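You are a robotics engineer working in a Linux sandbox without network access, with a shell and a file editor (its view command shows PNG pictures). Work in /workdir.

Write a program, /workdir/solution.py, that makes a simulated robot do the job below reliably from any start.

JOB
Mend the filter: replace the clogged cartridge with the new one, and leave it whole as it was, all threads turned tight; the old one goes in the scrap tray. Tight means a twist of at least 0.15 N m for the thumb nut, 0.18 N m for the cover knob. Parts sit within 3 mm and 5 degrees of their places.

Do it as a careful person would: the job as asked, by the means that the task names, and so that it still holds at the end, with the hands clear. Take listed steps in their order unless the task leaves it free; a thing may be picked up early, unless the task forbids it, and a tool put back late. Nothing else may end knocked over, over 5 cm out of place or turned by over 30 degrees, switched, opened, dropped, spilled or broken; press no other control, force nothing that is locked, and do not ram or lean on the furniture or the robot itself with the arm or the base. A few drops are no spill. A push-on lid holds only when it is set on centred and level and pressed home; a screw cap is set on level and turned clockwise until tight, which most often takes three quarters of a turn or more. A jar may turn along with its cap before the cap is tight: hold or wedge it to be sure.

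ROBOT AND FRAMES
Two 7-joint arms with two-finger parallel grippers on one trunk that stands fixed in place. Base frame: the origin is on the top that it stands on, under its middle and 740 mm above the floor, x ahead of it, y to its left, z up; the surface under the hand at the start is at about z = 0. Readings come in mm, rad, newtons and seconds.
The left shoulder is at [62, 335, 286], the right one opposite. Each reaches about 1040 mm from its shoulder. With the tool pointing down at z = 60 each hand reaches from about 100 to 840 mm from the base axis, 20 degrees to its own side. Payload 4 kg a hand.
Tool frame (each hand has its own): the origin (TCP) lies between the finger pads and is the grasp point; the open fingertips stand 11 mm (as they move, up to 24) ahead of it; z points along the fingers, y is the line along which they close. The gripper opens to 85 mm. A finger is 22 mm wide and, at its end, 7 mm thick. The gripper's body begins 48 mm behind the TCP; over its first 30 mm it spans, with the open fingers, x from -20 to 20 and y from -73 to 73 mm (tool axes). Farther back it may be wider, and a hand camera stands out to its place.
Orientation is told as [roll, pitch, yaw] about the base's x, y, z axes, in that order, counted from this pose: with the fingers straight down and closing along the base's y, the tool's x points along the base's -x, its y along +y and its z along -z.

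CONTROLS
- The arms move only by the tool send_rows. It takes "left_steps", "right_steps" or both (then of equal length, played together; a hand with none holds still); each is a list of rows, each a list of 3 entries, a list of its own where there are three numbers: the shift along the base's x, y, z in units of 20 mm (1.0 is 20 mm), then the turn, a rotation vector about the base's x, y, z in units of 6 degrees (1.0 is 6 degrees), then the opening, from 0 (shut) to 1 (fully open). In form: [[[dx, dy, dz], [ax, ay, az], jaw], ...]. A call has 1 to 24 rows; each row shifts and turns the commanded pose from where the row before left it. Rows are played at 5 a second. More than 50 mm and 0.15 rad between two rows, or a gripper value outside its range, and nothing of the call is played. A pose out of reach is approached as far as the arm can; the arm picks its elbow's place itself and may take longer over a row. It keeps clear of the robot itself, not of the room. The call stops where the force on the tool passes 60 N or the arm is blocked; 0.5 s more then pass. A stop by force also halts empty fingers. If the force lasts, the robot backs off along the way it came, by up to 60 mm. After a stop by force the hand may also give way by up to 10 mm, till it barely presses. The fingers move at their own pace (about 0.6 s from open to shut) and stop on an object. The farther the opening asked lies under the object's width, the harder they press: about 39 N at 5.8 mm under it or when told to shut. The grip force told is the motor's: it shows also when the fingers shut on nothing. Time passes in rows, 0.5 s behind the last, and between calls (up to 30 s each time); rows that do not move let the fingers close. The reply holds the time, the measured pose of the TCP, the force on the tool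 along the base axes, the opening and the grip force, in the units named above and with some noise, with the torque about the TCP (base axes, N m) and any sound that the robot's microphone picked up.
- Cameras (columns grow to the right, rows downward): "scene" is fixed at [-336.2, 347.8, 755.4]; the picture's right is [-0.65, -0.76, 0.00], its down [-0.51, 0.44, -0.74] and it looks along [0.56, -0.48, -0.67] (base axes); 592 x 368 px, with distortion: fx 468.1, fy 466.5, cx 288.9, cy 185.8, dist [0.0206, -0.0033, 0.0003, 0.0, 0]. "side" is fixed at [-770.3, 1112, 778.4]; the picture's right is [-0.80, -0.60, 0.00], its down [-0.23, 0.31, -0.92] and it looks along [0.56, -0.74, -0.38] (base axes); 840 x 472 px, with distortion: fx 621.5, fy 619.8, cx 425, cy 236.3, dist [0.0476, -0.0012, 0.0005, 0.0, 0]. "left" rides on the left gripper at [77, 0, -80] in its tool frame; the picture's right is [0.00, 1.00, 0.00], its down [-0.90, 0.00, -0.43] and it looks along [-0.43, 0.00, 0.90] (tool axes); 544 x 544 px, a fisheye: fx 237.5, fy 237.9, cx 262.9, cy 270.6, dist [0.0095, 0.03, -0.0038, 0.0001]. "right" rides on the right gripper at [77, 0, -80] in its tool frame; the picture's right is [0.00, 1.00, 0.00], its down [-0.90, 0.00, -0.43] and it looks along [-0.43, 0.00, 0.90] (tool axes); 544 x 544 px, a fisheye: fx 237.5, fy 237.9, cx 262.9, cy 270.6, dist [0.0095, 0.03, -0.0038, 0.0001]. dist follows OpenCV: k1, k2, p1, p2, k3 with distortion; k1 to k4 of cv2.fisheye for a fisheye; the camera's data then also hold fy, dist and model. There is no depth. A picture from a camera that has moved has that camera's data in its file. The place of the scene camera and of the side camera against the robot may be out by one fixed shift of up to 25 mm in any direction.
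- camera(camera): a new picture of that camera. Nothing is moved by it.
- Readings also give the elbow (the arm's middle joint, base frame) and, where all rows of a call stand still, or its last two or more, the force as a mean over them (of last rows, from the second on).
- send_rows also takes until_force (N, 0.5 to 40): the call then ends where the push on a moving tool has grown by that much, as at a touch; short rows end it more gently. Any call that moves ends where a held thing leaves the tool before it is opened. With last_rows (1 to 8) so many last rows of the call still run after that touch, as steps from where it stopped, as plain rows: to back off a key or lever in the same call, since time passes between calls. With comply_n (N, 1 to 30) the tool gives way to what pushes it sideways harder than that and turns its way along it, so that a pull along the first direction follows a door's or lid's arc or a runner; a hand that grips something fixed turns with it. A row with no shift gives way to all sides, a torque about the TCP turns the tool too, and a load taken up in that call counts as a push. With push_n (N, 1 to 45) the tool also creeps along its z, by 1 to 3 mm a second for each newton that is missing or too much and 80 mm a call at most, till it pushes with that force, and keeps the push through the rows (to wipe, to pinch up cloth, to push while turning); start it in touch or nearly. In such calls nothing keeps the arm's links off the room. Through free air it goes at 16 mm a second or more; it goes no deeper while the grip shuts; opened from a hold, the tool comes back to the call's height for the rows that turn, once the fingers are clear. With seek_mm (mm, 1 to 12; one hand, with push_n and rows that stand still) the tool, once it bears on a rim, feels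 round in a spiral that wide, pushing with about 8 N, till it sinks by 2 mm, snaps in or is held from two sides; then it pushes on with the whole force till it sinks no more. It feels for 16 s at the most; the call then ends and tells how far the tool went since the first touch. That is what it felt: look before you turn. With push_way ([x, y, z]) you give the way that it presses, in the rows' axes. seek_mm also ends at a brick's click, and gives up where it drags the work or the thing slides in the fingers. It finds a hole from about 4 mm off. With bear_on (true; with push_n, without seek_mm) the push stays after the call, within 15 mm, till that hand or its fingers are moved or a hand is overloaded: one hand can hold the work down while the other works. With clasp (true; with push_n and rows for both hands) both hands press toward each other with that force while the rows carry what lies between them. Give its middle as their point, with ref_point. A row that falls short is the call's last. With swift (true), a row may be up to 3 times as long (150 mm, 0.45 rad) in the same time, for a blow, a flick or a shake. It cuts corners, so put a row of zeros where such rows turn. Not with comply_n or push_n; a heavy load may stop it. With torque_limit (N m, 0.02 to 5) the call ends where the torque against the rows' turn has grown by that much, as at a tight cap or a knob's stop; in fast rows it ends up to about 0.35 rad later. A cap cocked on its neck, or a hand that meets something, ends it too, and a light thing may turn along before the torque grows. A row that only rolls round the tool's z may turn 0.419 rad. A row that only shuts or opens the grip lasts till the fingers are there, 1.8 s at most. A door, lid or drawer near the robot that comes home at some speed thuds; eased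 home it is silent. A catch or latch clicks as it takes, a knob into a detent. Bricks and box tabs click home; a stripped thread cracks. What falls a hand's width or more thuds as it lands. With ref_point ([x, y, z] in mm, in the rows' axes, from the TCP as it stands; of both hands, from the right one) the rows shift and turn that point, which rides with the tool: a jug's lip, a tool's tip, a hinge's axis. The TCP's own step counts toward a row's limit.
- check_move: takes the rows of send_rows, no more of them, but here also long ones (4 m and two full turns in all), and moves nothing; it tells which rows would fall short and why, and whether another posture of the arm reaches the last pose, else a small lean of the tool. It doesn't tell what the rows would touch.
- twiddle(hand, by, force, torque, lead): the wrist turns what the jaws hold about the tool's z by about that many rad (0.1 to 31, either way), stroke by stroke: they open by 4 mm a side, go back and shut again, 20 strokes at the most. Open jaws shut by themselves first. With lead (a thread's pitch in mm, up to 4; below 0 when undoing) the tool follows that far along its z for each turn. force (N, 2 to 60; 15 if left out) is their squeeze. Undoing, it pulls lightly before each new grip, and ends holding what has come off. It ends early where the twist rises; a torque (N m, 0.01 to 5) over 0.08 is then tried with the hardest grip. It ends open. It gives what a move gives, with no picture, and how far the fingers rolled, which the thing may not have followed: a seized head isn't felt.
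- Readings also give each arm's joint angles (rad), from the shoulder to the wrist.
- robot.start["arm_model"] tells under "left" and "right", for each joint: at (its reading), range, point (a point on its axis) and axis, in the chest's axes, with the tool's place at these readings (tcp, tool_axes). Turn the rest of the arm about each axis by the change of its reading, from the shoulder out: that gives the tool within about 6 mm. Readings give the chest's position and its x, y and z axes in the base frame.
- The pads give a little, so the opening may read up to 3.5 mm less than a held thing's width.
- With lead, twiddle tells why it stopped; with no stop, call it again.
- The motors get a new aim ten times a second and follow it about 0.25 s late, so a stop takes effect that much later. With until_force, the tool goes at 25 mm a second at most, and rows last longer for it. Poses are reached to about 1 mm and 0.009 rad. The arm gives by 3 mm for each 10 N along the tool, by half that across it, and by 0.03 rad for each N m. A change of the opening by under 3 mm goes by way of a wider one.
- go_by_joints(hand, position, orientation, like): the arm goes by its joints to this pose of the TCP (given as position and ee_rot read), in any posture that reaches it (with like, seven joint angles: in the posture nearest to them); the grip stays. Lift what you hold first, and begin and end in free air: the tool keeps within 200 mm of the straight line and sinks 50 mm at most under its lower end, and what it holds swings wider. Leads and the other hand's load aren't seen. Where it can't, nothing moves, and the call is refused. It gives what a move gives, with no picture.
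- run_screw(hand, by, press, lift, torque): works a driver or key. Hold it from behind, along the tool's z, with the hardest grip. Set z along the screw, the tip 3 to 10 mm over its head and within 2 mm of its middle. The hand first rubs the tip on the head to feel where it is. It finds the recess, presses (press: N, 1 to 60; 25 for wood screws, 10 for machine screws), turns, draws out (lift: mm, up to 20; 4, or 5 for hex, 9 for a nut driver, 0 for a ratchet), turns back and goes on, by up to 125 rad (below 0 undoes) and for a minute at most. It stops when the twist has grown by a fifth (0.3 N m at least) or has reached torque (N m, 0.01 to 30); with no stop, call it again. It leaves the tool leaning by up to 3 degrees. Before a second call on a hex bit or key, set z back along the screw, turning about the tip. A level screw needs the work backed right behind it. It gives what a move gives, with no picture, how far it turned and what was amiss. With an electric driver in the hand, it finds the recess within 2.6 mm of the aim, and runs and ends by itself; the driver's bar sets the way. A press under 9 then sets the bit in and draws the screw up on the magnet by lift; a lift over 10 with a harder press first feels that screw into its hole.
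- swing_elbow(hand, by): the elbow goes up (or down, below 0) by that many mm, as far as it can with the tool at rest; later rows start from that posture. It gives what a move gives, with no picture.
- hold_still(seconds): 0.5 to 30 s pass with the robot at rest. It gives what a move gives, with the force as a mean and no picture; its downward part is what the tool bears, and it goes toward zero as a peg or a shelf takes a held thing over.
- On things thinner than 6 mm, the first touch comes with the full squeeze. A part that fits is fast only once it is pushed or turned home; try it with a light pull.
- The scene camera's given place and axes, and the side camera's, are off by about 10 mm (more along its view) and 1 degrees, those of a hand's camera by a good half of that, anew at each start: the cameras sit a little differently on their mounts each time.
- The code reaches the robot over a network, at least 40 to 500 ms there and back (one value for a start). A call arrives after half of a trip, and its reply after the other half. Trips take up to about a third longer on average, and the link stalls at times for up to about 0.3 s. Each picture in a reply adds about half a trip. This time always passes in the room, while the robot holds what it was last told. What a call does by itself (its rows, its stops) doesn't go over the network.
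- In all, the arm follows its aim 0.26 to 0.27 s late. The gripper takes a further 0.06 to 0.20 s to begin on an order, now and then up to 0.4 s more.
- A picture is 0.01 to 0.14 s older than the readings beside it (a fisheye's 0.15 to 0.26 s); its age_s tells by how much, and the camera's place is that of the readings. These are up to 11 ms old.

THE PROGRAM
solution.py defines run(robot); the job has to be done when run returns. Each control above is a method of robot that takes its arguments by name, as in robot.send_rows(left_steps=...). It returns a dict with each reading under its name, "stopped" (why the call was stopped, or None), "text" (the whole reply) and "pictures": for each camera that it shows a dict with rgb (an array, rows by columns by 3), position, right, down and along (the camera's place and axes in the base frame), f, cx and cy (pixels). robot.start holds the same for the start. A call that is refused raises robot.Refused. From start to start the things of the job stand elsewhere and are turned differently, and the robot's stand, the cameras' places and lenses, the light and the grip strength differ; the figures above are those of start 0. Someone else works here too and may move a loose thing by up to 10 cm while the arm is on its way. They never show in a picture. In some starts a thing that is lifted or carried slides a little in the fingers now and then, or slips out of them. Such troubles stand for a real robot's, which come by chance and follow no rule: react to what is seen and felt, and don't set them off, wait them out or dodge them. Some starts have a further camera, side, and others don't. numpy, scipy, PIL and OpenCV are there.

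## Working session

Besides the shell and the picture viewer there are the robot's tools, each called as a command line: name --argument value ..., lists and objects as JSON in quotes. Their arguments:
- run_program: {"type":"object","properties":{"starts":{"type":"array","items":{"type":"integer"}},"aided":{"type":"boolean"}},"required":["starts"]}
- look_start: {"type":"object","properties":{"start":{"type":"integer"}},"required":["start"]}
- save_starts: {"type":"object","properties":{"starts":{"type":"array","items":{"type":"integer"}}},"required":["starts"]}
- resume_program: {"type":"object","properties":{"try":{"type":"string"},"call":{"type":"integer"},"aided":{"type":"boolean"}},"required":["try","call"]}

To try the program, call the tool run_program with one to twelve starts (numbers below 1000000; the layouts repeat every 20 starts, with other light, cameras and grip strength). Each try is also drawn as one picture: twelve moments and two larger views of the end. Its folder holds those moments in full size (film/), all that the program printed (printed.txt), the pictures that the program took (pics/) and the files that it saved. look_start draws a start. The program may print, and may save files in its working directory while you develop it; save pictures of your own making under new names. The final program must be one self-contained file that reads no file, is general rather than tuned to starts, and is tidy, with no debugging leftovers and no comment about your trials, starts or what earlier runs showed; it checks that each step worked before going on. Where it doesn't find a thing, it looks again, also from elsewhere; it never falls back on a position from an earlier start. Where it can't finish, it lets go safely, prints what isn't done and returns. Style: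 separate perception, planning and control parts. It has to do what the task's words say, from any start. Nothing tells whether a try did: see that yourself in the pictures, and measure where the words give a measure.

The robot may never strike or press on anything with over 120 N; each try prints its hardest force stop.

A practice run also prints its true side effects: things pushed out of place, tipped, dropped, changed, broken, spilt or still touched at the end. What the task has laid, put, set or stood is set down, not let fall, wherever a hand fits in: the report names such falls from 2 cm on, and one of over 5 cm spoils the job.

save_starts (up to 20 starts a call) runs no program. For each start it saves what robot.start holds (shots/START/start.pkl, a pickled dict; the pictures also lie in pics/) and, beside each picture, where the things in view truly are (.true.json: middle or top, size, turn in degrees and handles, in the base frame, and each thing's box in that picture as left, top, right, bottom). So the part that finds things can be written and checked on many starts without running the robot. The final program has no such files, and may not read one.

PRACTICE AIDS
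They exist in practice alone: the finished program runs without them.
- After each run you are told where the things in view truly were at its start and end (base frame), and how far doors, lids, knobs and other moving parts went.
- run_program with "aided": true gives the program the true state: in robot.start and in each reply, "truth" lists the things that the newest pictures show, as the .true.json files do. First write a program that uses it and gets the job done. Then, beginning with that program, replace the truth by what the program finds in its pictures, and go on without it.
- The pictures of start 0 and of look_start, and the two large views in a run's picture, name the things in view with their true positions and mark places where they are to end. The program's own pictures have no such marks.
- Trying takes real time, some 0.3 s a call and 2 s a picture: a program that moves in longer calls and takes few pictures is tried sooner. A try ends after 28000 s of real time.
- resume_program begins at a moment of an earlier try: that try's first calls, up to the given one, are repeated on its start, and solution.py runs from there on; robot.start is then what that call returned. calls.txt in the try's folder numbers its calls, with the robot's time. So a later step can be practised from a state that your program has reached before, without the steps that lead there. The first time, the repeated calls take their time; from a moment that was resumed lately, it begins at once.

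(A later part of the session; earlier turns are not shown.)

```bash
cd /workdir && cat src/d_control.py src/e_crew.py
```

```text
# ======================================================================================================
# Control
# ======================================================================================================

FULL_OPENING = 85.0
POSE_ZERO = Rotation.from_euler('y', np.pi)


class Hand:
    """One arm. It keeps track of the pose that it was last sent to, since rows count from there."""

    def __init__(self, robot, side):
        self.robot, self.side, self.reply = robot, side, robot.start
        self.outward = 1 if side == 'left' else -1
        self.base = (np.array(robot.start['chest position']) + robot.start['arm_model'][side]['point'][0])[:2]
        self.lens = Lens()
        self.opening = min(FULL_OPENING, self.read('width'))
        self.held, self.grip_tilt = None, 0.0
        self.pose = pose_at(self.base, 0, bearing(self.base, self.read('position')))
        self.take_measured()

    def read(self, name):
        return np.array(self.reply[f'{self.side}_{name}'], float)

    def measured(self):
        axes = Rotation.from_euler('xyz', self.read('ee_rot')) * POSE_ZERO
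        across, along = axes.apply([[0, 1, 0], [0, 0, 1]])
        heading = self.pose[3] + wrapped(np.arctan2(across[0], -across[1]) - self.pose[3])
        return np.r_[self.read('position'), heading, np.arctan2(along[:2] @ unit(heading), -along[2])], axes

    def take_measured(self):
        self.pose, self.axes = self.measured()

    def assume(self, pose):
        self.pose, self.axes = np.array(pose), axes_of(pose)

    def rows_through(self, poses):
        rows, position, axes = [], self.pose[:3], self.axes
        for pose in poses:
            turn = (axes_of(pose) * axes.inv()).as_rotvec()
            rows.append([((pose[:3] - position) / 20).tolist(), (turn / np.radians(6)).tolist(),
                         float(self.opening / FULL_OPENING)])
            position, axes = pose[:3], axes_of(pose)
        return rows

    def can_pass(self, corners):
        """Whether the arm can follow these corners without meeting a joint's end or the robot itself."""
        for coarseness in (1, 1.5, 2.5, 4):
            poses = np.concatenate([sweep(a, b, self.base, 90 * coarseness, 0.55 * coarseness)
                                    for a, b in zip([self.pose, *corners], corners)])
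            if len(poses) <= 24:
                break
        try:
            reply = self.robot.check_move(**{f'{self.side}_steps': self.rows_through(poses)})
        except self.robot.Refused:
            return False
        return 'fall short' not in reply['text']

    def play(self, poses, **options):
        """Sends the arm through the poses, a row each. Returns why it stopped early, or None."""
        for first in range(0, len(poses), 24):
            batch = poses[first:first + 24]
            self.reply = self.robot.send_rows(**{f'{self.side}_steps': self.rows_through(batch)}, **options)
            self.assume(batch[-1])
            stopped = self.reply['stopped']
            if not stopped and 'out of reach' in self.reply['text']:
                stopped = 'out of reach'
            if stopped or 'push_n' in options:
                self.take_measured()
            if self.held and self.read('width') < self.held.width - 6:
                part, self.held = self.held, None
                raise Lost(part, self.read('position'))
            if stopped:
                return stopped
        return None

    def move(self, goal, by_way_of=None, pause=0):
        """A move through free air, which has to arrive."""
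        for way in (by_way_of, None):
            path = [self.pose, *(sweep(self.pose, goal, self.base, 20, 0.1) if way is None else way)]
            stopped = self.play([*paced(path, 30 if self.held else 45, 0.14), *[goal] * pause])
            if stopped:
                break
            if np.linalg.norm(self.read('position') - goal[:3]) < 8:
                return
            self.take_measured()
        raise Failure(f'the {self.side} hand did not get where it was sent ({stopped})')

    def rise_to(self, z):
        """Goes straight up, as far towards this height as the arm reaches."""
        self.play(sweep(self.pose, at_least(self.pose, z), self.base, 30, 0.14))

    def true_up(self):
        """Takes out what the measured pose is off from the wanted one, if that is more than the joints' play."""
        wanted = self.pose
        for play in (1.4, 2.0, 2.0):
            error = self.measured()[0] - wanted
            if np.linalg.norm(error[:3]) < play and np.linalg.norm(error[3:]) < 0.013 * play:
                return
            self.assume(wanted + 0.7 * error)
            self.play([wanted] * 2)

    def feel(self, goal, force=4.0, pace=4.0):
        """Moves slowly in a line until something holds the hand back. Returns whether it did."""
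        start, way = self.pose, goal - self.pose
        count = int(np.ceil(np.linalg.norm(way[:3]) / pace + np.linalg.norm(way[3:]) / 0.1))
        stopped = self.play(np.linspace(start, goal, count + 2)[1:], until_force=force)
        if stopped and 'as was asked' in stopped:
            self.assume(start + way * ((self.pose - start)[:3] @ way[:3]) / (way[:3] @ way[:3]))
        return bool(stopped)

    def seek(self):
        """Feels round for the hole while the held part bears on the stud."""
        self.play([self.pose] * 3, push_n=8, seek_mm=4)

    def roll(self, heading, pace=0.39, rise=0.0, **options):
        """Turns about the upright tool's axis. Returns why it stopped early, or None."""
        goal = pose_at(self.pose, self.pose[2] + rise, heading, self.pose[4])
        count = int(np.ceil(abs(heading - self.pose[3]) / pace))
        return self.play([self.pose, *np.linspace(self.pose, goal, count + 1)[1:]], **options)

    def set_jaws(self, opening):
        self.opening = float(np.clip(opening, 0, FULL_OPENING))
        row = [[0, 0, 0], [0, 0, 0], self.opening / FULL_OPENING]
        self.reply = self.robot.send_rows(**{f'{self.side}_steps': [row]})

    def grip(self, part):
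        """Shuts the jaws on a part. Returns whether something of its width is between them."""
        self.set_jaws(part.width - part.squeeze)
        self.held = part if -4 < self.read('width') - part.width < 6 else None
        self.grip_tilt = self.pose[4]
        return self.held is not None

    def release(self, opening):
        self.held = None
        self.set_jaws(opening)

    def is_held_back(self):
        """Tries with a light pull whether the part in the jaws is fast."""
        return self.feel(raised(self.pose, 7), force=6, pace=1.5)

    def twist(self):
        """The clockwise torque that the hand puts on what it holds."""
        return float(self.read('torque')[2])

    def reposture(self, goal):
        """Goes by the joints to an untwisted pose, with the elbow straight over the line to the foot.
        Returns whether it got there."""
        spin = self.robot.start['arm_model'][self.side]['axis'][0][2]
        like = [spin * bearing(self.base, goal), -0.15, 0.0, 1.7, 0.0, 1.6, 0.0]
        try:
            self.reply = self.robot.go_by_joints(
                hand=self.side, position=goal[:3].tolist(), like=[float(angle) for angle in like],
                orientation=(axes_of(goal) * POSE_ZERO.inv()).as_euler('xyz').tolist())
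        except self.robot.Refused:
            return False
        self.pose = goal
        self.take_measured()
        return np.linalg.norm(self.pose[:3] - goal[:3]) < 10

    def picture(self):
        return self.robot.camera(camera=self.side)['pictures'][self.side]


# ======================================================================================================
# Handling: the two hands at the bench
# ======================================================================================================

SLIDE = 12.0        # how far a part may have slid in the fingers and still be fit to put on
TILTS = (0.0, -0.35, -0.7, 0.35)
OVERVIEWS = ((-0.7, 0), (-1.1, 0.9), (-0.3, -0.9), (-0.7, 1.8), (-0.7, -1.8))


class Crew:
    """The worker is the hand that is better placed for the filter; the helper brings and takes what it
    can't reach. While one of them is in use, the other rests out of its way."""

    def __init__(self, robot):
        self.hands = [Hand(robot, side) for side in ('left', 'right')]
        self.worker, self.helper = self.hands
        self.bench = Bench([hand.base for hand in self.hands])
        self.resting = set()

    # ---- getting about

    def go(self, hand, goal, then=()):
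        """Takes a hand to a pose from which it can go on through further ones. Returns whether it could."""
        for path in clear_routes(self.bench, hand.base, hand.pose, goal, hand.opening, hand.held)[:8]:
            corners = path[np.unique(np.linspace(0, len(path) - 1, 6).round().astype(int))]
            if hand.can_pass([*corners, goal, *then]):
                if path[0, 2] > hand.pose[2] + 2:
                    hand.move(path[0])
                if path[-1, 2] > goal[2] + 2:
                    hand.move(path[-1], by_way_of=path)
                    hand.move(goal, pause=2)
                else:
                    hand.move(goal, by_way_of=[*path, goal], pause=2)
                return True
        return False

    def approach(self, hand, options, over):
        """Takes a hand over the first of these poses that it can get down to. Returns that pose, or None."""
        return next((pose for pose in options if self.go(hand, over(pose), then=[pose])), None)

    def rest(self, hand):
        if hand in self.resting:
            return
        radius, way, z = (220, -0.35, 430) if hand is self.worker else (280, 1.2, 480)
        goal = polar_pose(hand.base, radius, way * hand.outward, z)
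        arrived = self.go(hand, goal)
        if not arrived:
            hand.rise_to(330)
        if not (hand.reposture(goal) or arrived):
            raise Failure(f'the {hand.side} arm does not get out of the way')
        self.resting.add(hand)

    def partner(self, hand):
        return self.helper if hand is self.worker else self.worker

    def use(self, hand):
        self.rest(self.partner(hand))
        self.resting.discard(hand)

    def back_off(self, hand):
        """Gets a hand up from whatever it was at. What is fast on the stud stays there."""
        if hand in self.resting:
            return
        hand.take_measured()
        clear = at_least(hand.pose, OVER_STUD + COVER.grip)
        if hand.held in self.bench.stack or not hand.held or hand.feel(clear, force=10):
            if hand.held and hand.held not in self.bench.stack:
                self.bench.lose(hand.held, hand.pose[:2])
            hand.release(max(hand.opening, hand.read('width') + 16, KNOB.width + 16))
            hand.feel(clear, force=10)

    # ---- looking

    def look(self, hand):
        """Takes a picture, and follows up any loose part that it shows to be gone from its place."""
        picture = hand.picture()
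        view = View(picture, hand.lens, self.bench.sample_points(picture['position']))
        for part, place in list(self.bench.loose.items()):
            if share_of(view, 'plain', place, part.radius, part.height) > 0.8:
                self.spot(view, part)
        return view

    def view_from(self, hand, poses):
        """A view from the first of these poses that the hand can get to, or None."""
        self.use(hand)
        heights = self.bench.height_maps()[1]
        arrived = any(is_clear(heights, [pose], hand.opening) and self.go(hand, pose) for pose in poses)
        return self.look(hand) if arrived else None

    def hand_for(self, place):
        return min(self.hands, key=lambda hand: abs(apart(hand.base, place) - 450) + 80 * (hand in self.resting))

    def spot(self, view, part):
        fix = spot_part(view, part, self.bench.loose[part], 150, partial(self.bench.is_free, part))
        if fix:
            self.bench.loose[part] = fix.place
        return fix

    def survey(self):
        """Finds the filter, the new cartridge and the tray from high above, and then the filter exactly."""
        self.resting.clear()
        for hand in self.hands:
            hand.opening = FULL_OPENING
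            hand.rise_to(400)
        for hand in sorted(self.hands, key=lambda hand: hand.outward * hand.pose[1]):
            if not hand.reposture(overview(hand.base, hand.outward, *OVERVIEWS[0])):
                raise Failure(f'the {hand.side} arm does not get into its working posture')
        views = []
        for way, twist in OVERVIEWS:
            for hand in self.hands:
                hand.move(overview(hand.base, hand.outward, way, twist), pause=2)
                views.append(self.look(hand))
            filter_likeness, stud = likely_places(views, filter_score, KNOB.seat + KNOB.height)[0]
            cartridge_likeness, place = likely_places(views, partial(part_score, part=NEW), NEW.height)[0]
            tray = find_tray(views)
            if tray and min(filter_likeness, cartridge_likeness) > 0.5:
                break
        if not tray or min(filter_likeness, cartridge_likeness) < 0.2:
            raise Failure('the filter, the new cartridge and the tray were not all found')
        self.bench.stud, self.bench.tray, self.bench.loose[NEW] = stud, tray, place
        self.worker, self.helper = sorted(self.hands, key=lambda hand: abs(apart(hand.base, stud) - 480))
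        self.bench.chart(views)
        self.study_knob(self.helper)
        if not any(self.study_knob(self.worker) < 1 for _ in range(3)):
            raise Failure('the knob could not be measured')
        self.bench.tray = find_tray(views) or tray
        self.bench.chart(views)

    def study_knob(self, hand):
        """Finds the filter's axis, and how the hand's camera sits on its mount, from views all round the knob.
        Returns by how much the views then still differ."""
        self.use(hand)
        top, place, views, fixes = KNOB.seat + KNOB.height, self.bench.stud, [], []
        for over, twist in ((110, 0), (70, 1.6), (38, 1.6), (38, 0), (38, -1.6), (80, -1.6), (60, 0)):
            if self.go(hand, pose_at(place, top + over, bearing(hand.base, place) + twist)):
                view = self.look(hand)
                fix = fit_part(view, KNOB, place, KNOB.seat, reach=14 if fixes else 24)
                if fix.sure:
                    views.append(view)
                    fixes.append(fix)
                    place = np.mean([fix.place for fix in fixes], 0)
        if len(fixes) < 4:
            return np.inf
        self.bench.stud = hand.lens.calibrate([view.picture for view in views],
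                                              [at_height(fix.place, top) for fix in fixes])
        places = [fit_part(view, KNOB, self.bench.stud, KNOB.seat, reach=3).place for view in views]
        return float(np.median(apart(places, self.bench.stud)))

    def locate(self, hand, part):
        """Looks for a part on the bench round where it was last seen. Returns a fix, or None."""
        for z, twists in ((120, (0, 0.8, -0.8)), (170, (1.6, -1.6, 0.8)), (170, (-1.6, -0.8, 0))):
            view = self.view_from(hand, vantages(hand.base, self.bench.loose[part], part.height + z, twists))
            fix = view and self.spot(view, part)
            if fix:
                return fix
        return None

    def locate_tray(self, hand):
        """Looks for the tray round where it was last seen."""
        for twists in ((0, 0.8, -0.8), (1.6, -1.6, 0.8), (-1.6, -0.8, 0)):
            last = self.bench.tray.centre
            short = last - 70 * unit(bearing(hand.base, last) + twists[0])
            view = self.view_from(hand, vantages(hand.base, short, 190, twists))
            tray = view and find_tray([view])
            if tray:
                self.bench.tray = tray
                return view
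        raise Failure('the scrap tray was not found again')

    # ---- taking and leaving

    def can_take(self, hand, part, place, foot=0.0, tilt=0.0, roomy=False):
        return next(grip_options(self.bench, hand.base, part, place, foot, tilt, roomy=roomy), None) is not None

    def has_room(self, part, place, pose):
        return has_room(self.bench.height_maps(aim=place)[-1], part, pose)

    def close_on(self, hand, part, pose, short=0.0):
        """Comes down on a part along the fingers, or at most so far short, and grips it. Returns whether it is held."""
        hand.move(backed_off(pose, 45))
        if not hand.feel(pose) or hand.pose[2] < pose[2] + short:
            hand.true_up()
            if hand.grip(part):
                return True
            hand.release(opening_for(part))
        hand.move(backed_off(pose, HOVER))
        return False

    def pick(self, hand, part, tilt=0.0):
        """Takes a part up from the bench. Returns False if this hand can't get at it so."""
        for _ in range(5):
            if not self.can_take(hand, part, self.bench.loose[part], tilt=tilt):
                return False
            self.use(hand)
            hand.opening = opening_for(part)
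            fix = self.locate(hand, part)
            if not fix:
                break
            options = grip_options(self.bench, hand.base, part, fix.place, 0, tilt, fix.phase)
            pose = self.approach(hand, options, lambda pose: backed_off(pose, HOVER))
            if pose is None:
                return False
            near = fit_part(self.look(hand), part, fix.place, 0, reach=8)
            if near.sure and self.has_room(part, fix.place, pose) and self.close_on(
                    hand, part, grip_pose(part, near.place, 0, on_flats(pose[3], part, near.phase), tilt)):
                del self.bench.loose[part]
                hand.move(raised(hand.pose, GAP + 6))
                return True
        raise Lost(part, self.bench.loose[part])

    def lower(self, hand, pose):
        """Lowers the held part till it stands and lets go. Returns False if it met something too soon."""
        part, over = hand.held, hand.pose
        highest = pose[2] + FINGERTIP + part.height - part.grip
        too_soon = over[2] > highest + 5 and hand.feel(at_least(pose, highest))
        if too_soon or not hand.feel(pose_at(pose, max(pose[2] - 25, 15), *pose[3:]), pace=2):
            hand.move(over)
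            return False
        hand.release(part.width + 16)
        hand.move(backed_off(hand.pose, HOVER), pause=2)
        return True

    def put_down(self, hand, taker=None, tilt=0.0):
        """Stands the held part on a free spot where the taker, or else the same hand, can take it with this tilt."""
        part, taker = hand.held, taker or hand
        for spot in self.bench.free_spots(part, [easy_reach(hand.base, hand.grip_tilt), easy_reach(taker.base, tilt)]):
            if not self.can_take(taker, part, spot, tilt=tilt, roomy=True):
                continue
            pose = self.approach(hand, grip_options(self.bench, hand.base, part, spot, 0, hand.grip_tilt),
                                 lambda pose: raised(pose, GAP + 6))
            if pose is not None and self.lower(hand, pose):
                self.bench.loose[part] = spot
                if not self.spot(self.look(hand), part):
                    raise Lost(part, spot)
                return
        raise Failure(f'there is no free spot for the {part.name}')

    def fetch(self, part, hand, tilt=0.0):
        """Gets a part into a hand with this tilt, if need be by way of a better spot. Returns whether it did."""
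        for _ in range(3):
            for holder in self.hands:
                if holder.held and holder is hand and abs(hand.grip_tilt - tilt) < 0.05:
                    return True
                if holder.held:
                    self.put_down(holder, hand, tilt)
            if self.pick(hand, part, tilt):
                return True
            ways = [(other, lean) for lean in TILTS for other in self.hands if (other, lean) != (hand, tilt)]
            if not any(self.pick(other, part, lean) for other, lean in ways):
                break
        return False

    def put_in_tray(self, hand):
        """Stands the held part in the middle of the tray. Returns False if this hand can't get there so."""
        part, tilt = hand.held, hand.grip_tilt
        for _ in range(4):
            if not self.can_take(hand, part, self.bench.tray.centre, TRAY_FLOOR, tilt):
                return False
            centre = self.bench.tray.centre
            pose = self.approach(hand, grip_options(self.bench, hand.base, part, centre, TRAY_FLOOR, tilt),
                                 lambda pose: raised(pose, TRAY_HEIGHT + GAP))
            if pose is None:
                return False
            if share_of(self.look(hand), 'red', centre, 36, TRAY_FLOOR) > 0.8 and self.lower(hand, pose):
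                if not lies_in_tray(self.look(hand), part, self.bench.tray):
                    raise Lost(part, centre)
                return True
            self.locate_tray(hand)
        raise Failure(f'the {part.name} could not be set down in the tray')

    def scrap(self, part):
        """Gets a part that a hand holds, or that stands on the bench, into the tray."""
        for tilt in TILTS:
            for hand in sorted((self.worker, self.helper), key=lambda hand: not hand.held):
                if (self.can_take(hand, part, self.bench.tray.centre, TRAY_FLOOR, tilt)
                        and self.fetch(part, hand, tilt) and self.put_in_tray(hand)):
                    return
        raise Failure('the scrap tray is out of reach')

    def is_scrapped(self, part):
        """Looks whether a part lies in the tray."""
        view = self.locate_tray(self.hand_for(self.bench.tray.centre))
        return lies_in_tray(view, part, self.bench.tray)


class Rescue:
    """Finds a part that has got away, and stands it up if it has fallen over."""

    def __init__(self, crew, part):
        self.crew, self.bench, self.part = crew, crew.bench, part

    def do(self, place, flip=False):
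        """Returns whether the part was found. With flip, it is turned over although it seems to stand upright."""
        for _ in range(5):
            posture = next(filter(None, map(self.examine, self.guesses(place))), None)
            if not posture:
                return False
            self.bench.loose[self.part] = posture.centre[:2]
            if not posture.lean and not flip:
                return True
            self.bench.fallen.add(self.part)
            flip &= not self.stand_up(posture._replace(lean=posture.lean or np.pi))
            place = self.bench.loose.pop(self.part)
        raise Failure(f'the {self.part.name} does not stay upright')

    def guesses(self, place):
        """Where something like the part shows from over its last place, and then from high over the bench."""
        def score(view):
            return patch_score(view, self.part) * likely

        likely = (self.bench.is_free(self.part, GRID) & (distance_to(~self.bench.strange) < 25)
                  & (self.bench.tray.depth(GRID) < 0)) * (1 - 0.5 * ramp(apart(GRID, place), 50, 300))
        nearest, views, tried = self.crew.hand_for(place), [], []
        tours = [[(nearest, vantages(nearest.base, place, 240))],
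                 *([(hand, [overview(hand.base, hand.outward, *angles)]) for angles in OVERVIEWS[:3]]
                   for hand in sorted(self.crew.hands, key=lambda hand: hand is not nearest))]
        for tour in tours:
            views += filter(None, (self.crew.view_from(hand, poses) for hand, poses in tour))
            for likeness, guess in likely_places(views, score, self.part.height / 2) if views else ():
                if likeness > 0.1 and all(apart(guess, other) > 20 for other in tried):
                    tried.append(guess)
                    yield guess

    def examine(self, place):
        """Looks at a place from three sides. Returns how the part lies there, or None."""
        hand, views = self.crew.hand_for(place), []
        hand.opening = FULL_OPENING
        for twists in ((1.9, 1.3, 0.7), (0, 0.5, -0.5), (-1.9, -1.3, -0.7)):
            beyond = place + 40 * unit(bearing(hand.base, place) + twists[0])
            views.append(self.crew.view_from(hand, vantages(hand.base, beyond, self.part.height + 95, twists)))
        posture = any(views) and fit_posture(list(filter(None, views)), self.part, place)
        return posture if posture and posture.match > 0.4 and self.bench.is_free(self.part, posture.centre) else None

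    def stand_up(self, posture):
        """Takes the part up as it lies and turns it upright in the open. Returns whether it got so far."""
        crew, part = self.crew, self.part
        room = {hand: len(list(turning_options(self.bench, hand.base, part))) for hand in crew.hands}
        grips = [(cost + 5 / (1 + room[hand]) + 0.3 * (hand in crew.resting), hand, pose) for hand in crew.hands
                 for cost, pose in fallen_grip_options(self.bench, hand.base, part, posture)]
        for _, hand, pose in sorted(grips, key=lambda grip: grip[0])[:12]:
            crew.use(hand)
            hand.opening = opening_for(part)
            if crew.go(hand, backed_off(pose, HOVER), then=[pose]):
                return crew.close_on(hand, part, pose, short=10) and self.carry_into_the_open(hand, posture)
        raise GiveUp(f'the {part.name} lies where no hand gets at it')

    def carry_into_the_open(self, hand, posture):
        """Takes the part just gripped to where it can be turned over, or else to where the other hand can take it."""
        part, offset = self.part, hand.axes.inv().apply(posture.centre - hand.pose[:3])
        upright = hand.pose[4] + np.copysign(posture.lean, np.cos(posture.way - hand.pose[3]))
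        del self.bench.loose[part]
        hand.move(backed_off(hand.pose, 45))
        for spot, heading, swing in islice(turning_options(self.bench, hand.base, part), 16):
            if self.crew.go(hand, pose_at(spot, 80, heading), then=swing):
                self.turn_over(hand, spot, offset, upright)
                return True
        self.crew.put_down(hand, taker=self.crew.partner(hand))
        return False

    def turn_over(self, hand, spot, offset, upright):
        """Sets the held part down, and tips it on by quarter turns with a new grip for each. The offset is its middle
        in the tool's axes, and upright is the tilt that would stand it up with the present grip."""
        part, heading = self.part, hand.pose[3]
        quarters = round((upright - np.mean(SWING)) / QUARTER)
        first, last = SWING if quarters > 0 else SWING[::-1]
        tilt = upright - quarters * QUARTER
        for left in range(abs(quarters), -1, -1):
            centre = at_height(spot, part.radius if left % 2 else part.height / 2)
            pose = holding_pose(centre, offset, heading, tilt)
            hand.move(raised(pose, 28), pause=2)
            hand.feel(raised(pose, -10), pace=2)
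            hand.release(part.width + 12)
            if left:
                hand.move(raised(hand.pose, 5))
                hand.move(cradle_pose(centre, heading, first), pause=2)
                if not hand.grip(part):
                    raise Lost(part, spot)
                offset, tilt = hand.axes.inv().apply(centre - hand.pose[:3]), last
                hand.move(raised(hand.pose, 28))
        self.bench.loose[part] = spot
        hand.move(backed_off(hand.pose, 45))
        hand.move(pose_at(spot, part.height + 100, heading))
```

```bash
cd /workdir && cat src/f_job.py src/dev.py src/x2.py src/x3.py build.py ed.py
```

```text
# ======================================================================================================
# The job
# ======================================================================================================

TURN = 2 * np.pi
MOST_TURNS = 12
TRIES = 8


class Filter:
    """The work of one hand at the stud."""

    def __init__(self, crew, hand):
        self.crew, self.bench, self.hand = crew, crew.bench, hand

    def pose(self, part, foot, heading):
        return grip_pose(part, self.bench.stud, foot, heading)

    def gets_over(self, part):
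        """Brings the hand over the stud, at the height that clears it with this part. Returns whether it could."""
        self.crew.use(self.hand)
        self.hand.opening = self.hand.opening if self.hand.held else opening_for(part)
        options = grip_options(self.bench, self.hand.base, part, self.bench.stud, part.seat)
        return self.crew.approach(self.hand, options, lambda pose: at_least(pose, OVER_STUD + part.grip)) is not None

    def come_over(self, part):
        if not self.gets_over(part):
            raise Failure('the filter is out of reach')

    def look(self, part):
        self.come_over(part)
        return self.crew.look(self.hand)

    def search(self, part):
        """Looks whether a missing part is on the stud, and notes how high."""
        view = self.look(part)
        for foot in (self.bench.thread_top[part], *np.arange(part.seat, STUD_TIP, 4)):
            if is_on_stud(view, part, self.bench.stud, foot):
                self.bench.stack[part] = foot
                return True
        return False

    def plan_strokes(self, part, phase, screwing_on):
        """Picks the headings (low, high) to turn between, and brings the hand over the stud at the first one."""
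        self.crew.use(self.hand)
        for strokes in stroke_options(self.bench, self.hand.base, part, phase):
            first, last = strokes[::-1] if screwing_on else strokes
            then = [self.pose(part, part.seat, first), self.pose(part, part.seat, last), self.pose(part, OVER_STUD, last)]
            if self.crew.go(self.hand, self.pose(part, OVER_STUD, first), then):
                return strokes
        raise Failure(f'the wrist has no room to turn the {part.name}')

    def regrip(self, part, heading):
        """Lets go of a part on its thread, winds the wrist to a heading and grips it again."""
        hand, pose = self.hand, self.pose(part, self.bench.stack[part], heading)
        hand.release(part.width + 16)
        if hand.roll(heading) or hand.play([pose] * 2):
            raise Failure('the wrist could not be wound back')
        hand.true_up()
        if not hand.grip(part):
            raise Lost(part, self.bench.stud)

    def take_off(self, part):
        """Takes the top part off the stud."""
        hand, foot = self.hand, self.bench.stack[part]
        fix = fit_part(self.look(part), part, self.bench.stud, foot, reach=5)
        if part.pitch:
            low, high = self.plan_strokes(part, fix.phase, screwing_on=False)
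        if not self.crew.close_on(hand, part, self.pose(part, foot, hand.pose[3])):
            raise Lost(part, self.bench.stud)
        if part.pitch:
            self.unscrew(part, low, high)
        if hand.feel(at_least(hand.pose, OVER_STUD + part.grip), force=10):
            raise Failure(f'the {part.name} does not come off')
        del self.bench.stack[part]

    def unscrew(self, part, low, high):
        """Turns the held part back till a light pull lifts it, and notes how high its thread goes."""
        hand, stack, rise = self.hand, self.bench.stack, part.pitch * (high - low) / TURN
        if stack[part] > part.seat and not hand.is_held_back():
            return
        while stack[part] < part.seat + MOST_TURNS * part.pitch:
            if hand.roll(high, rise=rise, torque_limit=1.0):
                break
            if not hand.is_held_back():
                return
            stack[part] += rise
            self.bench.thread_top[part] = max(self.bench.thread_top[part], stack[part])
            self.regrip(part, low)
        raise Failure(f'the {part.name} does not come undone')

    def slide_on(self, part, foot):
        """Lowers the held part over the stud till its foot bears at about this height."""
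        hand = self.hand
        home = self.pose(part, foot, hand.pose[3])
        over = self.pose(part, OVER_STUD, hand.pose[3])

        def bears_over(force):
            if not hand.feel(raised(hand.pose, home[2] - SLIDE - hand.pose[2]), force, pace=2):
                raise Failure(f'the {part.name} does not come to bear on the filter')
            return hand.pose[2] - home[2]

        for _ in range(2):
            hand.true_up()
            if bears_over(4) < 3 or bears_over(6) < 3:
                return
            hand.seek()
            if hand.pose[2] < home[2] + 3 or bears_over(6) < 0.8 * SLIDE:
                return
            hand.feel(at_least(hand.pose, over[2]), force=10)
            hand.move(over, pause=2)
        raise Failure(f'the {part.name} does not go over the stud')

    def feel_foot(self, part):
        """The height of the top part's foot, by a touch of the fingertips on either side of the stud."""
        hand = self.hand
        seated = pose_at(self.bench.stud, part.seat + part.height + FINGERTIP, hand.pose[3])
        hand.move(raised(seated, 24))
        hand.set_jaws(20)
        hand.feel(raised(seated, -5), pace=2)
        foot = part.seat + hand.pose[2] - seated[2]
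        hand.move(raised(seated, 24))
        return foot

    def set_on(self, part):
        """Puts a held part that has no thread on its seat."""
        self.come_over(part)
        self.slide_on(part, part.seat)
        self.bench.stack[part] = part.seat
        self.hand.release(part.width + 16)
        foot = self.feel_foot(part)
        if abs(foot - part.seat) > 3:
            self.bench.stack[part] = max(foot, part.seat)
            raise Failure(f'the {part.name} does not sit in its place')

    def screw_on(self, part):
        """Screws the held part on till it is tight."""
        hand, (low, high) = self.hand, self.plan_strokes(part, None, screwing_on=True)
        for _ in range(3):
            self.slide_on(part, self.bench.thread_top[part] + 0.3 * part.pitch)
            hand.roll(low, push_n=4)
            if hand.is_held_back():
                break
            hand.feel(at_least(hand.pose, OVER_STUD + part.grip), force=10)
            hand.move(self.pose(part, OVER_STUD, high), pause=2)
        else:
            raise NoThread(f'the thread of the {part.name} does not catch')
        self.screw_down(part, low, high)
        self.bench.stack[part] = part.seat
        hand.release(part.width + 16)
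        hand.move(at_least(hand.pose, TOWER + 40))
        if not is_on_stud(self.look(part), part, self.bench.stud, part.seat):
            raise Lost(part, self.bench.stud)

    def screw_down(self, part, low, high):
        """Turns quickly nearly as far as the part was undone, and slowly from there till it is tight."""
        hand, snug = self.hand, False
        left = (self.bench.thread_top[part] - part.seat) / part.pitch * TURN - (high - low)
        while left > -3 * TURN:
            start = on_flats(high, part, hand.pose[3])
            self.bench.stack[part] = part.seat + part.pitch * max(0.0, left) / TURN
            self.regrip(part, start)
            if snug and self.tighten(part):
                if left > TURN:
                    raise Failure(f'the {part.name} jams on its thread')
                return
            quick = min(left - 0.4 * TURN, hand.pose[3] - low)
            snug = quick > 0.4 and hand.roll(hand.pose[3] - quick, rise=-part.pitch * quick / TURN, torque_limit=0.2)
            if not snug and hand.pose[3] > low + 0.1:
                snug = hand.roll(low, pace=0.07, torque_limit=0.12) or hand.twist() > 0.12
            left -= start - hand.pose[3]
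        raise Failure(f'the {part.name} does not get tight')

    def tighten(self, part):
        """Turns on in small steps till three readings show twice the twist that is asked for, or the fingers
        slide. Returns whether the part is tight."""
        twists = [0.0] * 3
        for step in range(30):
            self.hand.roll(self.hand.pose[3] - 0.04)
            twists = sorted([*twists, self.hand.twist()])[1:]
            if twists[0] > 2 * part.twist or (step > 8 and twists[0] < 0.07):
                break
        return twists[0] > 1.3 * part.twist


class Job:
    """The steps in their order. Each can be taken up again from whatever state a mishap has left."""

    def __init__(self, robot):
        self.troubles = (Failure, robot.Refused)
        self.crew = Crew(robot)
        self.bench = self.crew.bench
        self.steps = [('find the things', self.crew.survey),
                      *((f'take off the {part.name}', partial(self.lay_aside, part)) for part in (KNOB, COVER, NUT)),
                      (f'scrap the {OLD.name}', partial(self.scrap, OLD)),
                      *((f'put on the {part.name}', partial(self.fit, part)) for part in (NEW, NUT, COVER, KNOB))]

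    @property
    def filter(self):
        return Filter(self.crew, self.crew.worker)

    def lay_aside(self, part):
        if part in self.bench.stack:
            self.filter.take_off(part)
            self.crew.put_down(self.crew.worker)

    def scrap(self, part):
        """The helper takes the part off the stud itself if only that hand reaches the tray upright."""
        crew, tray = self.crew, self.bench.tray.centre
        if part in self.bench.stack:
            suits_helper = (crew.can_take(crew.helper, part, tray, TRAY_FLOOR)
                            and not crew.can_take(crew.worker, part, tray, TRAY_FLOOR))
            hand = crew.helper if suits_helper else crew.worker
            crew.locate_tray(hand)
            work = Filter(crew, hand)
            (work if work.gets_over(part) else self.filter).take_off(part)
        if part in self.bench.loose or any(hand.held for hand in crew.hands):
            crew.scrap(part)

    def fit(self, part):
        if part in self.bench.stack:
            self.filter.take_off(part)
        if not self.crew.fetch(part, self.crew.worker):
            raise Failure(f'the {part.name} is out of reach')
        (self.filter.screw_on if part.pitch else self.filter.set_on)(part)

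    def find(self, part, place, flip):
        """Looks for a missing part wherever it may have got to. Returns whether it was found."""
        return (apart(place, self.bench.stud) < 60 and self.filter.search(part)
                or part is OLD and self.bench.tray.depth(place) > -60 and self.crew.is_scrapped(part)
                or Rescue(self.crew, part).do(place, flip))

    def empty_hands(self):
        """Backs off and stands a held part on the bench, where it is to be looked over and gripped anew."""
        for hand in self.crew.hands:
            self.crew.back_off(hand)
            part = hand.held
            if part:
                self.crew.put_down(hand)
                self.bench.missing[part] = self.bench.loose[part]

    def recover(self, trouble):
        """Only its thread tells which way up the nut is, so it is turned over if that fails after a fall."""
        self.empty_hands()
        for part, place in list(self.bench.missing.items()):
            flip = isinstance(trouble, NoThread) and part is NUT and part in self.bench.fallen
            if not self.find(part, self.bench.loose.pop(part, place), flip):
                raise GiveUp(f'the {part.name} is nowhere to be found')
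            del self.bench.missing[part]

    def attempt(self, step, mend=True):
        """Does a step, and again after a mishap. Returns the last trouble if it can't be done."""
        trouble = None
        for _ in range(TRIES):
            try:
                if trouble and mend:
                    self.recover(trouble)
                return step()
            except self.troubles as mishap:
                trouble = mishap
                if isinstance(mishap, Lost):
                    self.bench.lose(mishap.part, mishap.place)
                if isinstance(mishap, GiveUp):
                    break
        return trouble

    def withdraw(self):
        self.empty_hands()
        for hand in self.crew.hands:
            self.crew.rest(hand)

    def let_go(self):
        """The last resort: lowers what a hand holds till it bears on something, and leaves it there."""
        for hand in self.crew.hands:
            if hand.held:
                hand.feel(pose_at(hand.pose, 15, *hand.pose[3:]))
                hand.release(FULL_OPENING)
                hand.rise_to(300)

    def do(self):
        for number, (_, step) in enumerate(self.steps):
            trouble = self.attempt(step)
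            if trouble:
                print(f'Stopped, since {trouble}. Not done: {", ".join(name for name, _ in self.steps[number:])}.')
                break
        if self.bench.stud is not None and self.attempt(self.withdraw, mend=False):
            self.attempt(self.let_go, mend=False)


def run(robot):
    Job(robot).do()
import pickle as _pk, time as _tm, traceback as _tb, inspect as _ins
np.set_printoptions(precision=2, suppress=True, linewidth=200)
_LOG = []
_NAMES = {'cover knob': 'K', 'filter cover': 'C', 'thumb nut': 'N', 'clogged cartridge': 'O', 'new cartridge': 'W', 'vac scrap': 'T'}
_KEY = {'cover knob': 'K', 'cover': 'C', 'thumb nut': 'N', 'clogged cartridge': 'O', 'new cartridge': 'W'}
_TRUTH = {}
def _log(*a):
    with open('log.txt', 'a') as f: f.write(' '.join(str(x) for x in a) + '\n')
def _f(v, n=1): return ','.join(('%.' + str(n) + 'f') % x for x in v)
class _Robot:
    def __init__(s, robot):
        s._r = robot; s.start = robot.start; s.Refused = robot.Refused; s.n = 0; s.pics = 0; s.clock = 0
    def __getattr__(s, name):
        def call(**k):
            s.n += 1
            who = [f.function for f in _ins.stack(0)[1:6] if f.function not in ('play', '<genexpr>', '<lambda>', 'wrap')][:2]
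            try: r = getattr(s._r, name)(**k)
            except Exception as e:
                _log(' ', s.n, name, 'REFUSED', str(e)[:300]); raise
            side = k.get('hand') or k.get('camera') or next((x[:-6] for x in k if x.endswith('_steps')), None) or s.side
            s.side = side
            if name == 'camera':
                _TRUTH.clear(); out = []
                for t in r.get('truth') or []:
                    if t['name'] in _NAMES:
                        _TRUTH[_NAMES[t['name']]] = t
                        out.append('%s%s' % (_NAMES[t['name']], _f(t.get('centre', t.get('top')), 0)) + ('/t%d' % t['tilt'] if t.get('tilt') else '') + ('/y%d' % t['yaw'] if t['name'] in ('cover knob', 'vac scrap', 'thumb nut') else ''))
                s.pics += 1
                P = dict(r['pictures'][side]); P['truth'] = r.get('truth'); P['mount'] = next(h.lens.mount for h in _CREW[0].hands if h.side == side)
                _pk.dump(P, open('p%03d.pkl' % s.n, 'wb'))
                _log(' ', s.n, 'PIC', side, ' '.join(out))
            elif name == 'check_move':
                if 'fall short' in r['text']: _log(' ', s.n, 'check NO', r['text'][:200].replace('\n', ' '))
            else:
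                s.clock = r['clock']
                o = {a: b for a, b in k.items() if not a.endswith('_steps') and a not in ('hand', 'like', 'position', 'orientation')}
                rows = next((len(b) for a, b in k.items() if a.endswith('_steps')), '')
                extra = [l for l in r['text'].split('\n') if not l.startswith(('left', 'right', 'chest', 'clock', 'stopped'))]
                _log(' ', s.n, 't%.0f' % r['clock'], side[0].upper(), '<'.join(who), rows, *('%s=%s' % x for x in o.items()), 'p', _f(r[side + '_position']), 'r', _f(r[side + '_ee_rot'], 3),
                     'F', _f(r.get(side + '_mean force', r[side + '_wrist_force'])), 'Tz', r[side + '_torque'][2], 'w', r[side + '_width'], 'q', _f(r[side + '_joint angles']) + ',' + _f(r[side + '_elbow'], 0),
                     ('STOP ' + r['stopped'][11:75]) if r['stopped'] else '', ' | '.join(extra)[:200])
            return r
        return call
_CREW = []
def _trace(cls, *names):
    for name in names:
        def make(f, name):
            def wrap(self, *a, **k):
                if isinstance(self, Crew) and not _CREW: _CREW.append(self)
                _log('#', name, *[getattr(x, 'name', None) or getattr(x, 'side', None) or x for x in a], k and {a: getattr(b, 'side', b) for a, b in k.items()} or '')
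                r = f(self, *a, **k)
                if r is not None and not hasattr(r, 'picture'): _log('#', name, '->', r)
                if name in ('study_knob', 'survey'): _log('#  stud', self.bench.stud, 'worker', self.worker.side, [h.lens.mount * [1, 1, 1, 57, 57, 57] for h in self.hands], self.bench.tray, self.bench.loose.values())
                if name == 'locate_tray': _log('#  tray', self.bench.tray)
                return r
            return wrap
        if hasattr(cls, name): setattr(cls, name, make(getattr(cls, name), name))
_trace(Crew, 'survey', 'study_knob', 'locate_tray', 'pick', 'put_down', 'fetch', 'put_in_tray', 'scrap', 'is_scrapped')
_trace(Rescue, 'do', 'examine', 'stand_up', 'turn_over', 'carry_into_the_open')
_trace(Job, 'recover', 'find')
_TROUBLES = []
_ROBOT = []
def _noted(self, *a):
    Exception.__init__(self, *a); _TROUBLES.append('%d:%s' % (_ROBOT[0].n, a[0])); _log('# !!! TROUBLE', a[0])
Failure.__init__ = _noted
_trace(Filter, 'take_off', 'set_on', 'screw_on', 'feel_foot', 'slide_on', 'plan_strokes', 'tighten', 'screw_down', 'search')
_fit_part = fit_part
def fit_part(view, part, guess, foot, reach=10):
    fix = _fit_part(view, part, guess, foot, reach)
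    t = _TRUTH.get(_KEY[part.name])
    _log('   fit', part.name, 'foot %.1f' % foot, 'at', _f(fix.place), 'guess-off', _f(fix.place - np.asarray(guess)[:2]), 'ph %.0f e %.2f c %.2f' % (np.degrees(fix.phase) % 60, fix.edges, fix.colour), '' if fix.sure else 'UNSURE',
         ('err ' + _f(fix.place - t['centre'][:2]) + ' truefoot %d' % t['foot_top_z'][0]) if t else '')
    return fix
_run = run
def run(robot):
    r = _Robot(robot); _ROBOT.append(r); t = _tm.process_time()
    try:
        _run(r)
        print('returned at t=%.0f calls=%d pics=%d cpu=%.0f' % (r.clock, r.n, r.pics, _tm.process_time() - t), *_TROUBLES[:6], sep='; ')
    except Exception as e:
        _log(_tb.format_exc())
        print('EXC t=%.0f call %d' % (r.clock, r.n), repr(e)[:200], *_TROUBLES[:6], sep='; ')
        for _ in range(1): r.hold_still(seconds=1); r.camera(camera=r.side)
import os as _os, re as _re
_SEED = int(_re.findall(r'start(\d+)', _os.getcwd())[-1]) if 'start' in _os.getcwd() else None
def _run(robot):
    seed = _SEED if _SEED is not None else int(abs(robot.start['left_position'][0]) * 10)
    _log('# SEED', seed, _os.getcwd())
    rng = np.random.default_rng(seed)
    job = Job(robot); crew = job.crew
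    def sabotage(part, lean, step):
        done = []
        def run():
            if not done:
                done.append(1)
                _log('# SABOTAGE', part.name, lean)
                hand = crew.hand_for(crew.bench.loose[part]); crew.use(hand)
                place = crew.locate(hand, part).place
                way = bearing(hand.base, place) + np.pi * rng.integers(2)
                r = Rescue(crew, part)
                post = Posture(at_height(place, part.height / 2), way, lean, 1)
                if not r.stand_up(post):
                    hand = crew.hand_for(crew.bench.loose[part]); crew.use(hand)
                    place = crew.locate(crew.helper, part).place
                    r.stand_up(Posture(at_height(place, part.height / 2), bearing(crew.helper.base, place) + np.pi * rng.integers(2), lean, 1))
                _log('# SABOTAGED')
                raise Lost(part, crew.bench.loose[part])
            return step()
        return run
    plans = [[(NUT, np.pi), (KNOB, np.pi / 2)], [(NEW, np.pi / 2), (COVER, np.pi)], [(NUT, np.pi / 2), (KNOB, np.pi)], [(COVER, np.pi / 2), (KNOB, 0.96)]]
    for part, lean in plans[seed % 4]:
        i = 5 + (NEW, NUT, COVER, KNOB).index(part)
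        job.steps[i] = (job.steps[i][0], sabotage(part, lean, job.steps[i][1]))
    job.do()
def _run(robot):
    rng = np.random.default_rng(int(abs(robot.start['left_position'][0]) * 10 + np.asarray(robot.start['pictures']['left']['rgb']).sum()))
    job = Job(robot); drops = []
    plain = robot.__getattr__('send_rows')
    def send_rows(**k):
        key = next(x for x in k if x.endswith('_steps')); rows = k[key]
        hand = next(h for h in job.crew.hands if h.side == key[:-6])
        path = np.linalg.norm(np.array([r[0] for r in rows]), axis=1)
        free = hand.held and hand.held not in job.bench.stack and len(k) == 1 and path.sum() > 0.5
        if free and len(drops) < 4 and drops.count(hand.held) < 2 and rng.random() < 0.035 * (path > 0).sum():
            n = rng.integers((path > 0).sum())
            drops.append(hand.held); _log('# DROP', hand.held.name)
            out = rows[:n] + [[r[0], r[1], (hand.held.width + 10) / 85] for r in rows[n:n + 3]]
            plain(**{key: out}); plain(**{key: [[[0, 0, 0], [0, 0, 0], out[-1][2]]] * 3})
            r = dict(plain(**{key: [[[0, 0, 0], [0, 0, 0], rows[0][2]]]})); r['stopped'] = 'dropped'
            return r
        return plain(**k)
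    robot.send_rows = send_rows
    job.do()
import sys,glob
src=''.join(open(f).read() for f in sorted(glob.glob('/workdir/src/[a-w]_*.py')))
open('/workdir/lib.py','w').write(src)
if len(sys.argv)>1:
    for extra in sys.argv[1:]:
        if extra!='final': src+='\n\n'+open(f'/workdir/src/{extra}.py').read()
    open('/workdir/solution.py','w').write(src.rstrip('\n')+'\n')
def sub(p,*pairs):
    p='/workdir/src/'+p;s=open(p).read()
    for a,b in pairs:
        if isinstance(a,tuple):
            i=s.index(a[0]);j=s.index(a[1],i) if a[1] else len(s);s=s[:i]+b+s[j:]
        else:
            assert s.count(a)==1,(a,s.count(a));s=s.replace(a,b)
    open(p,'w').write(s)
```

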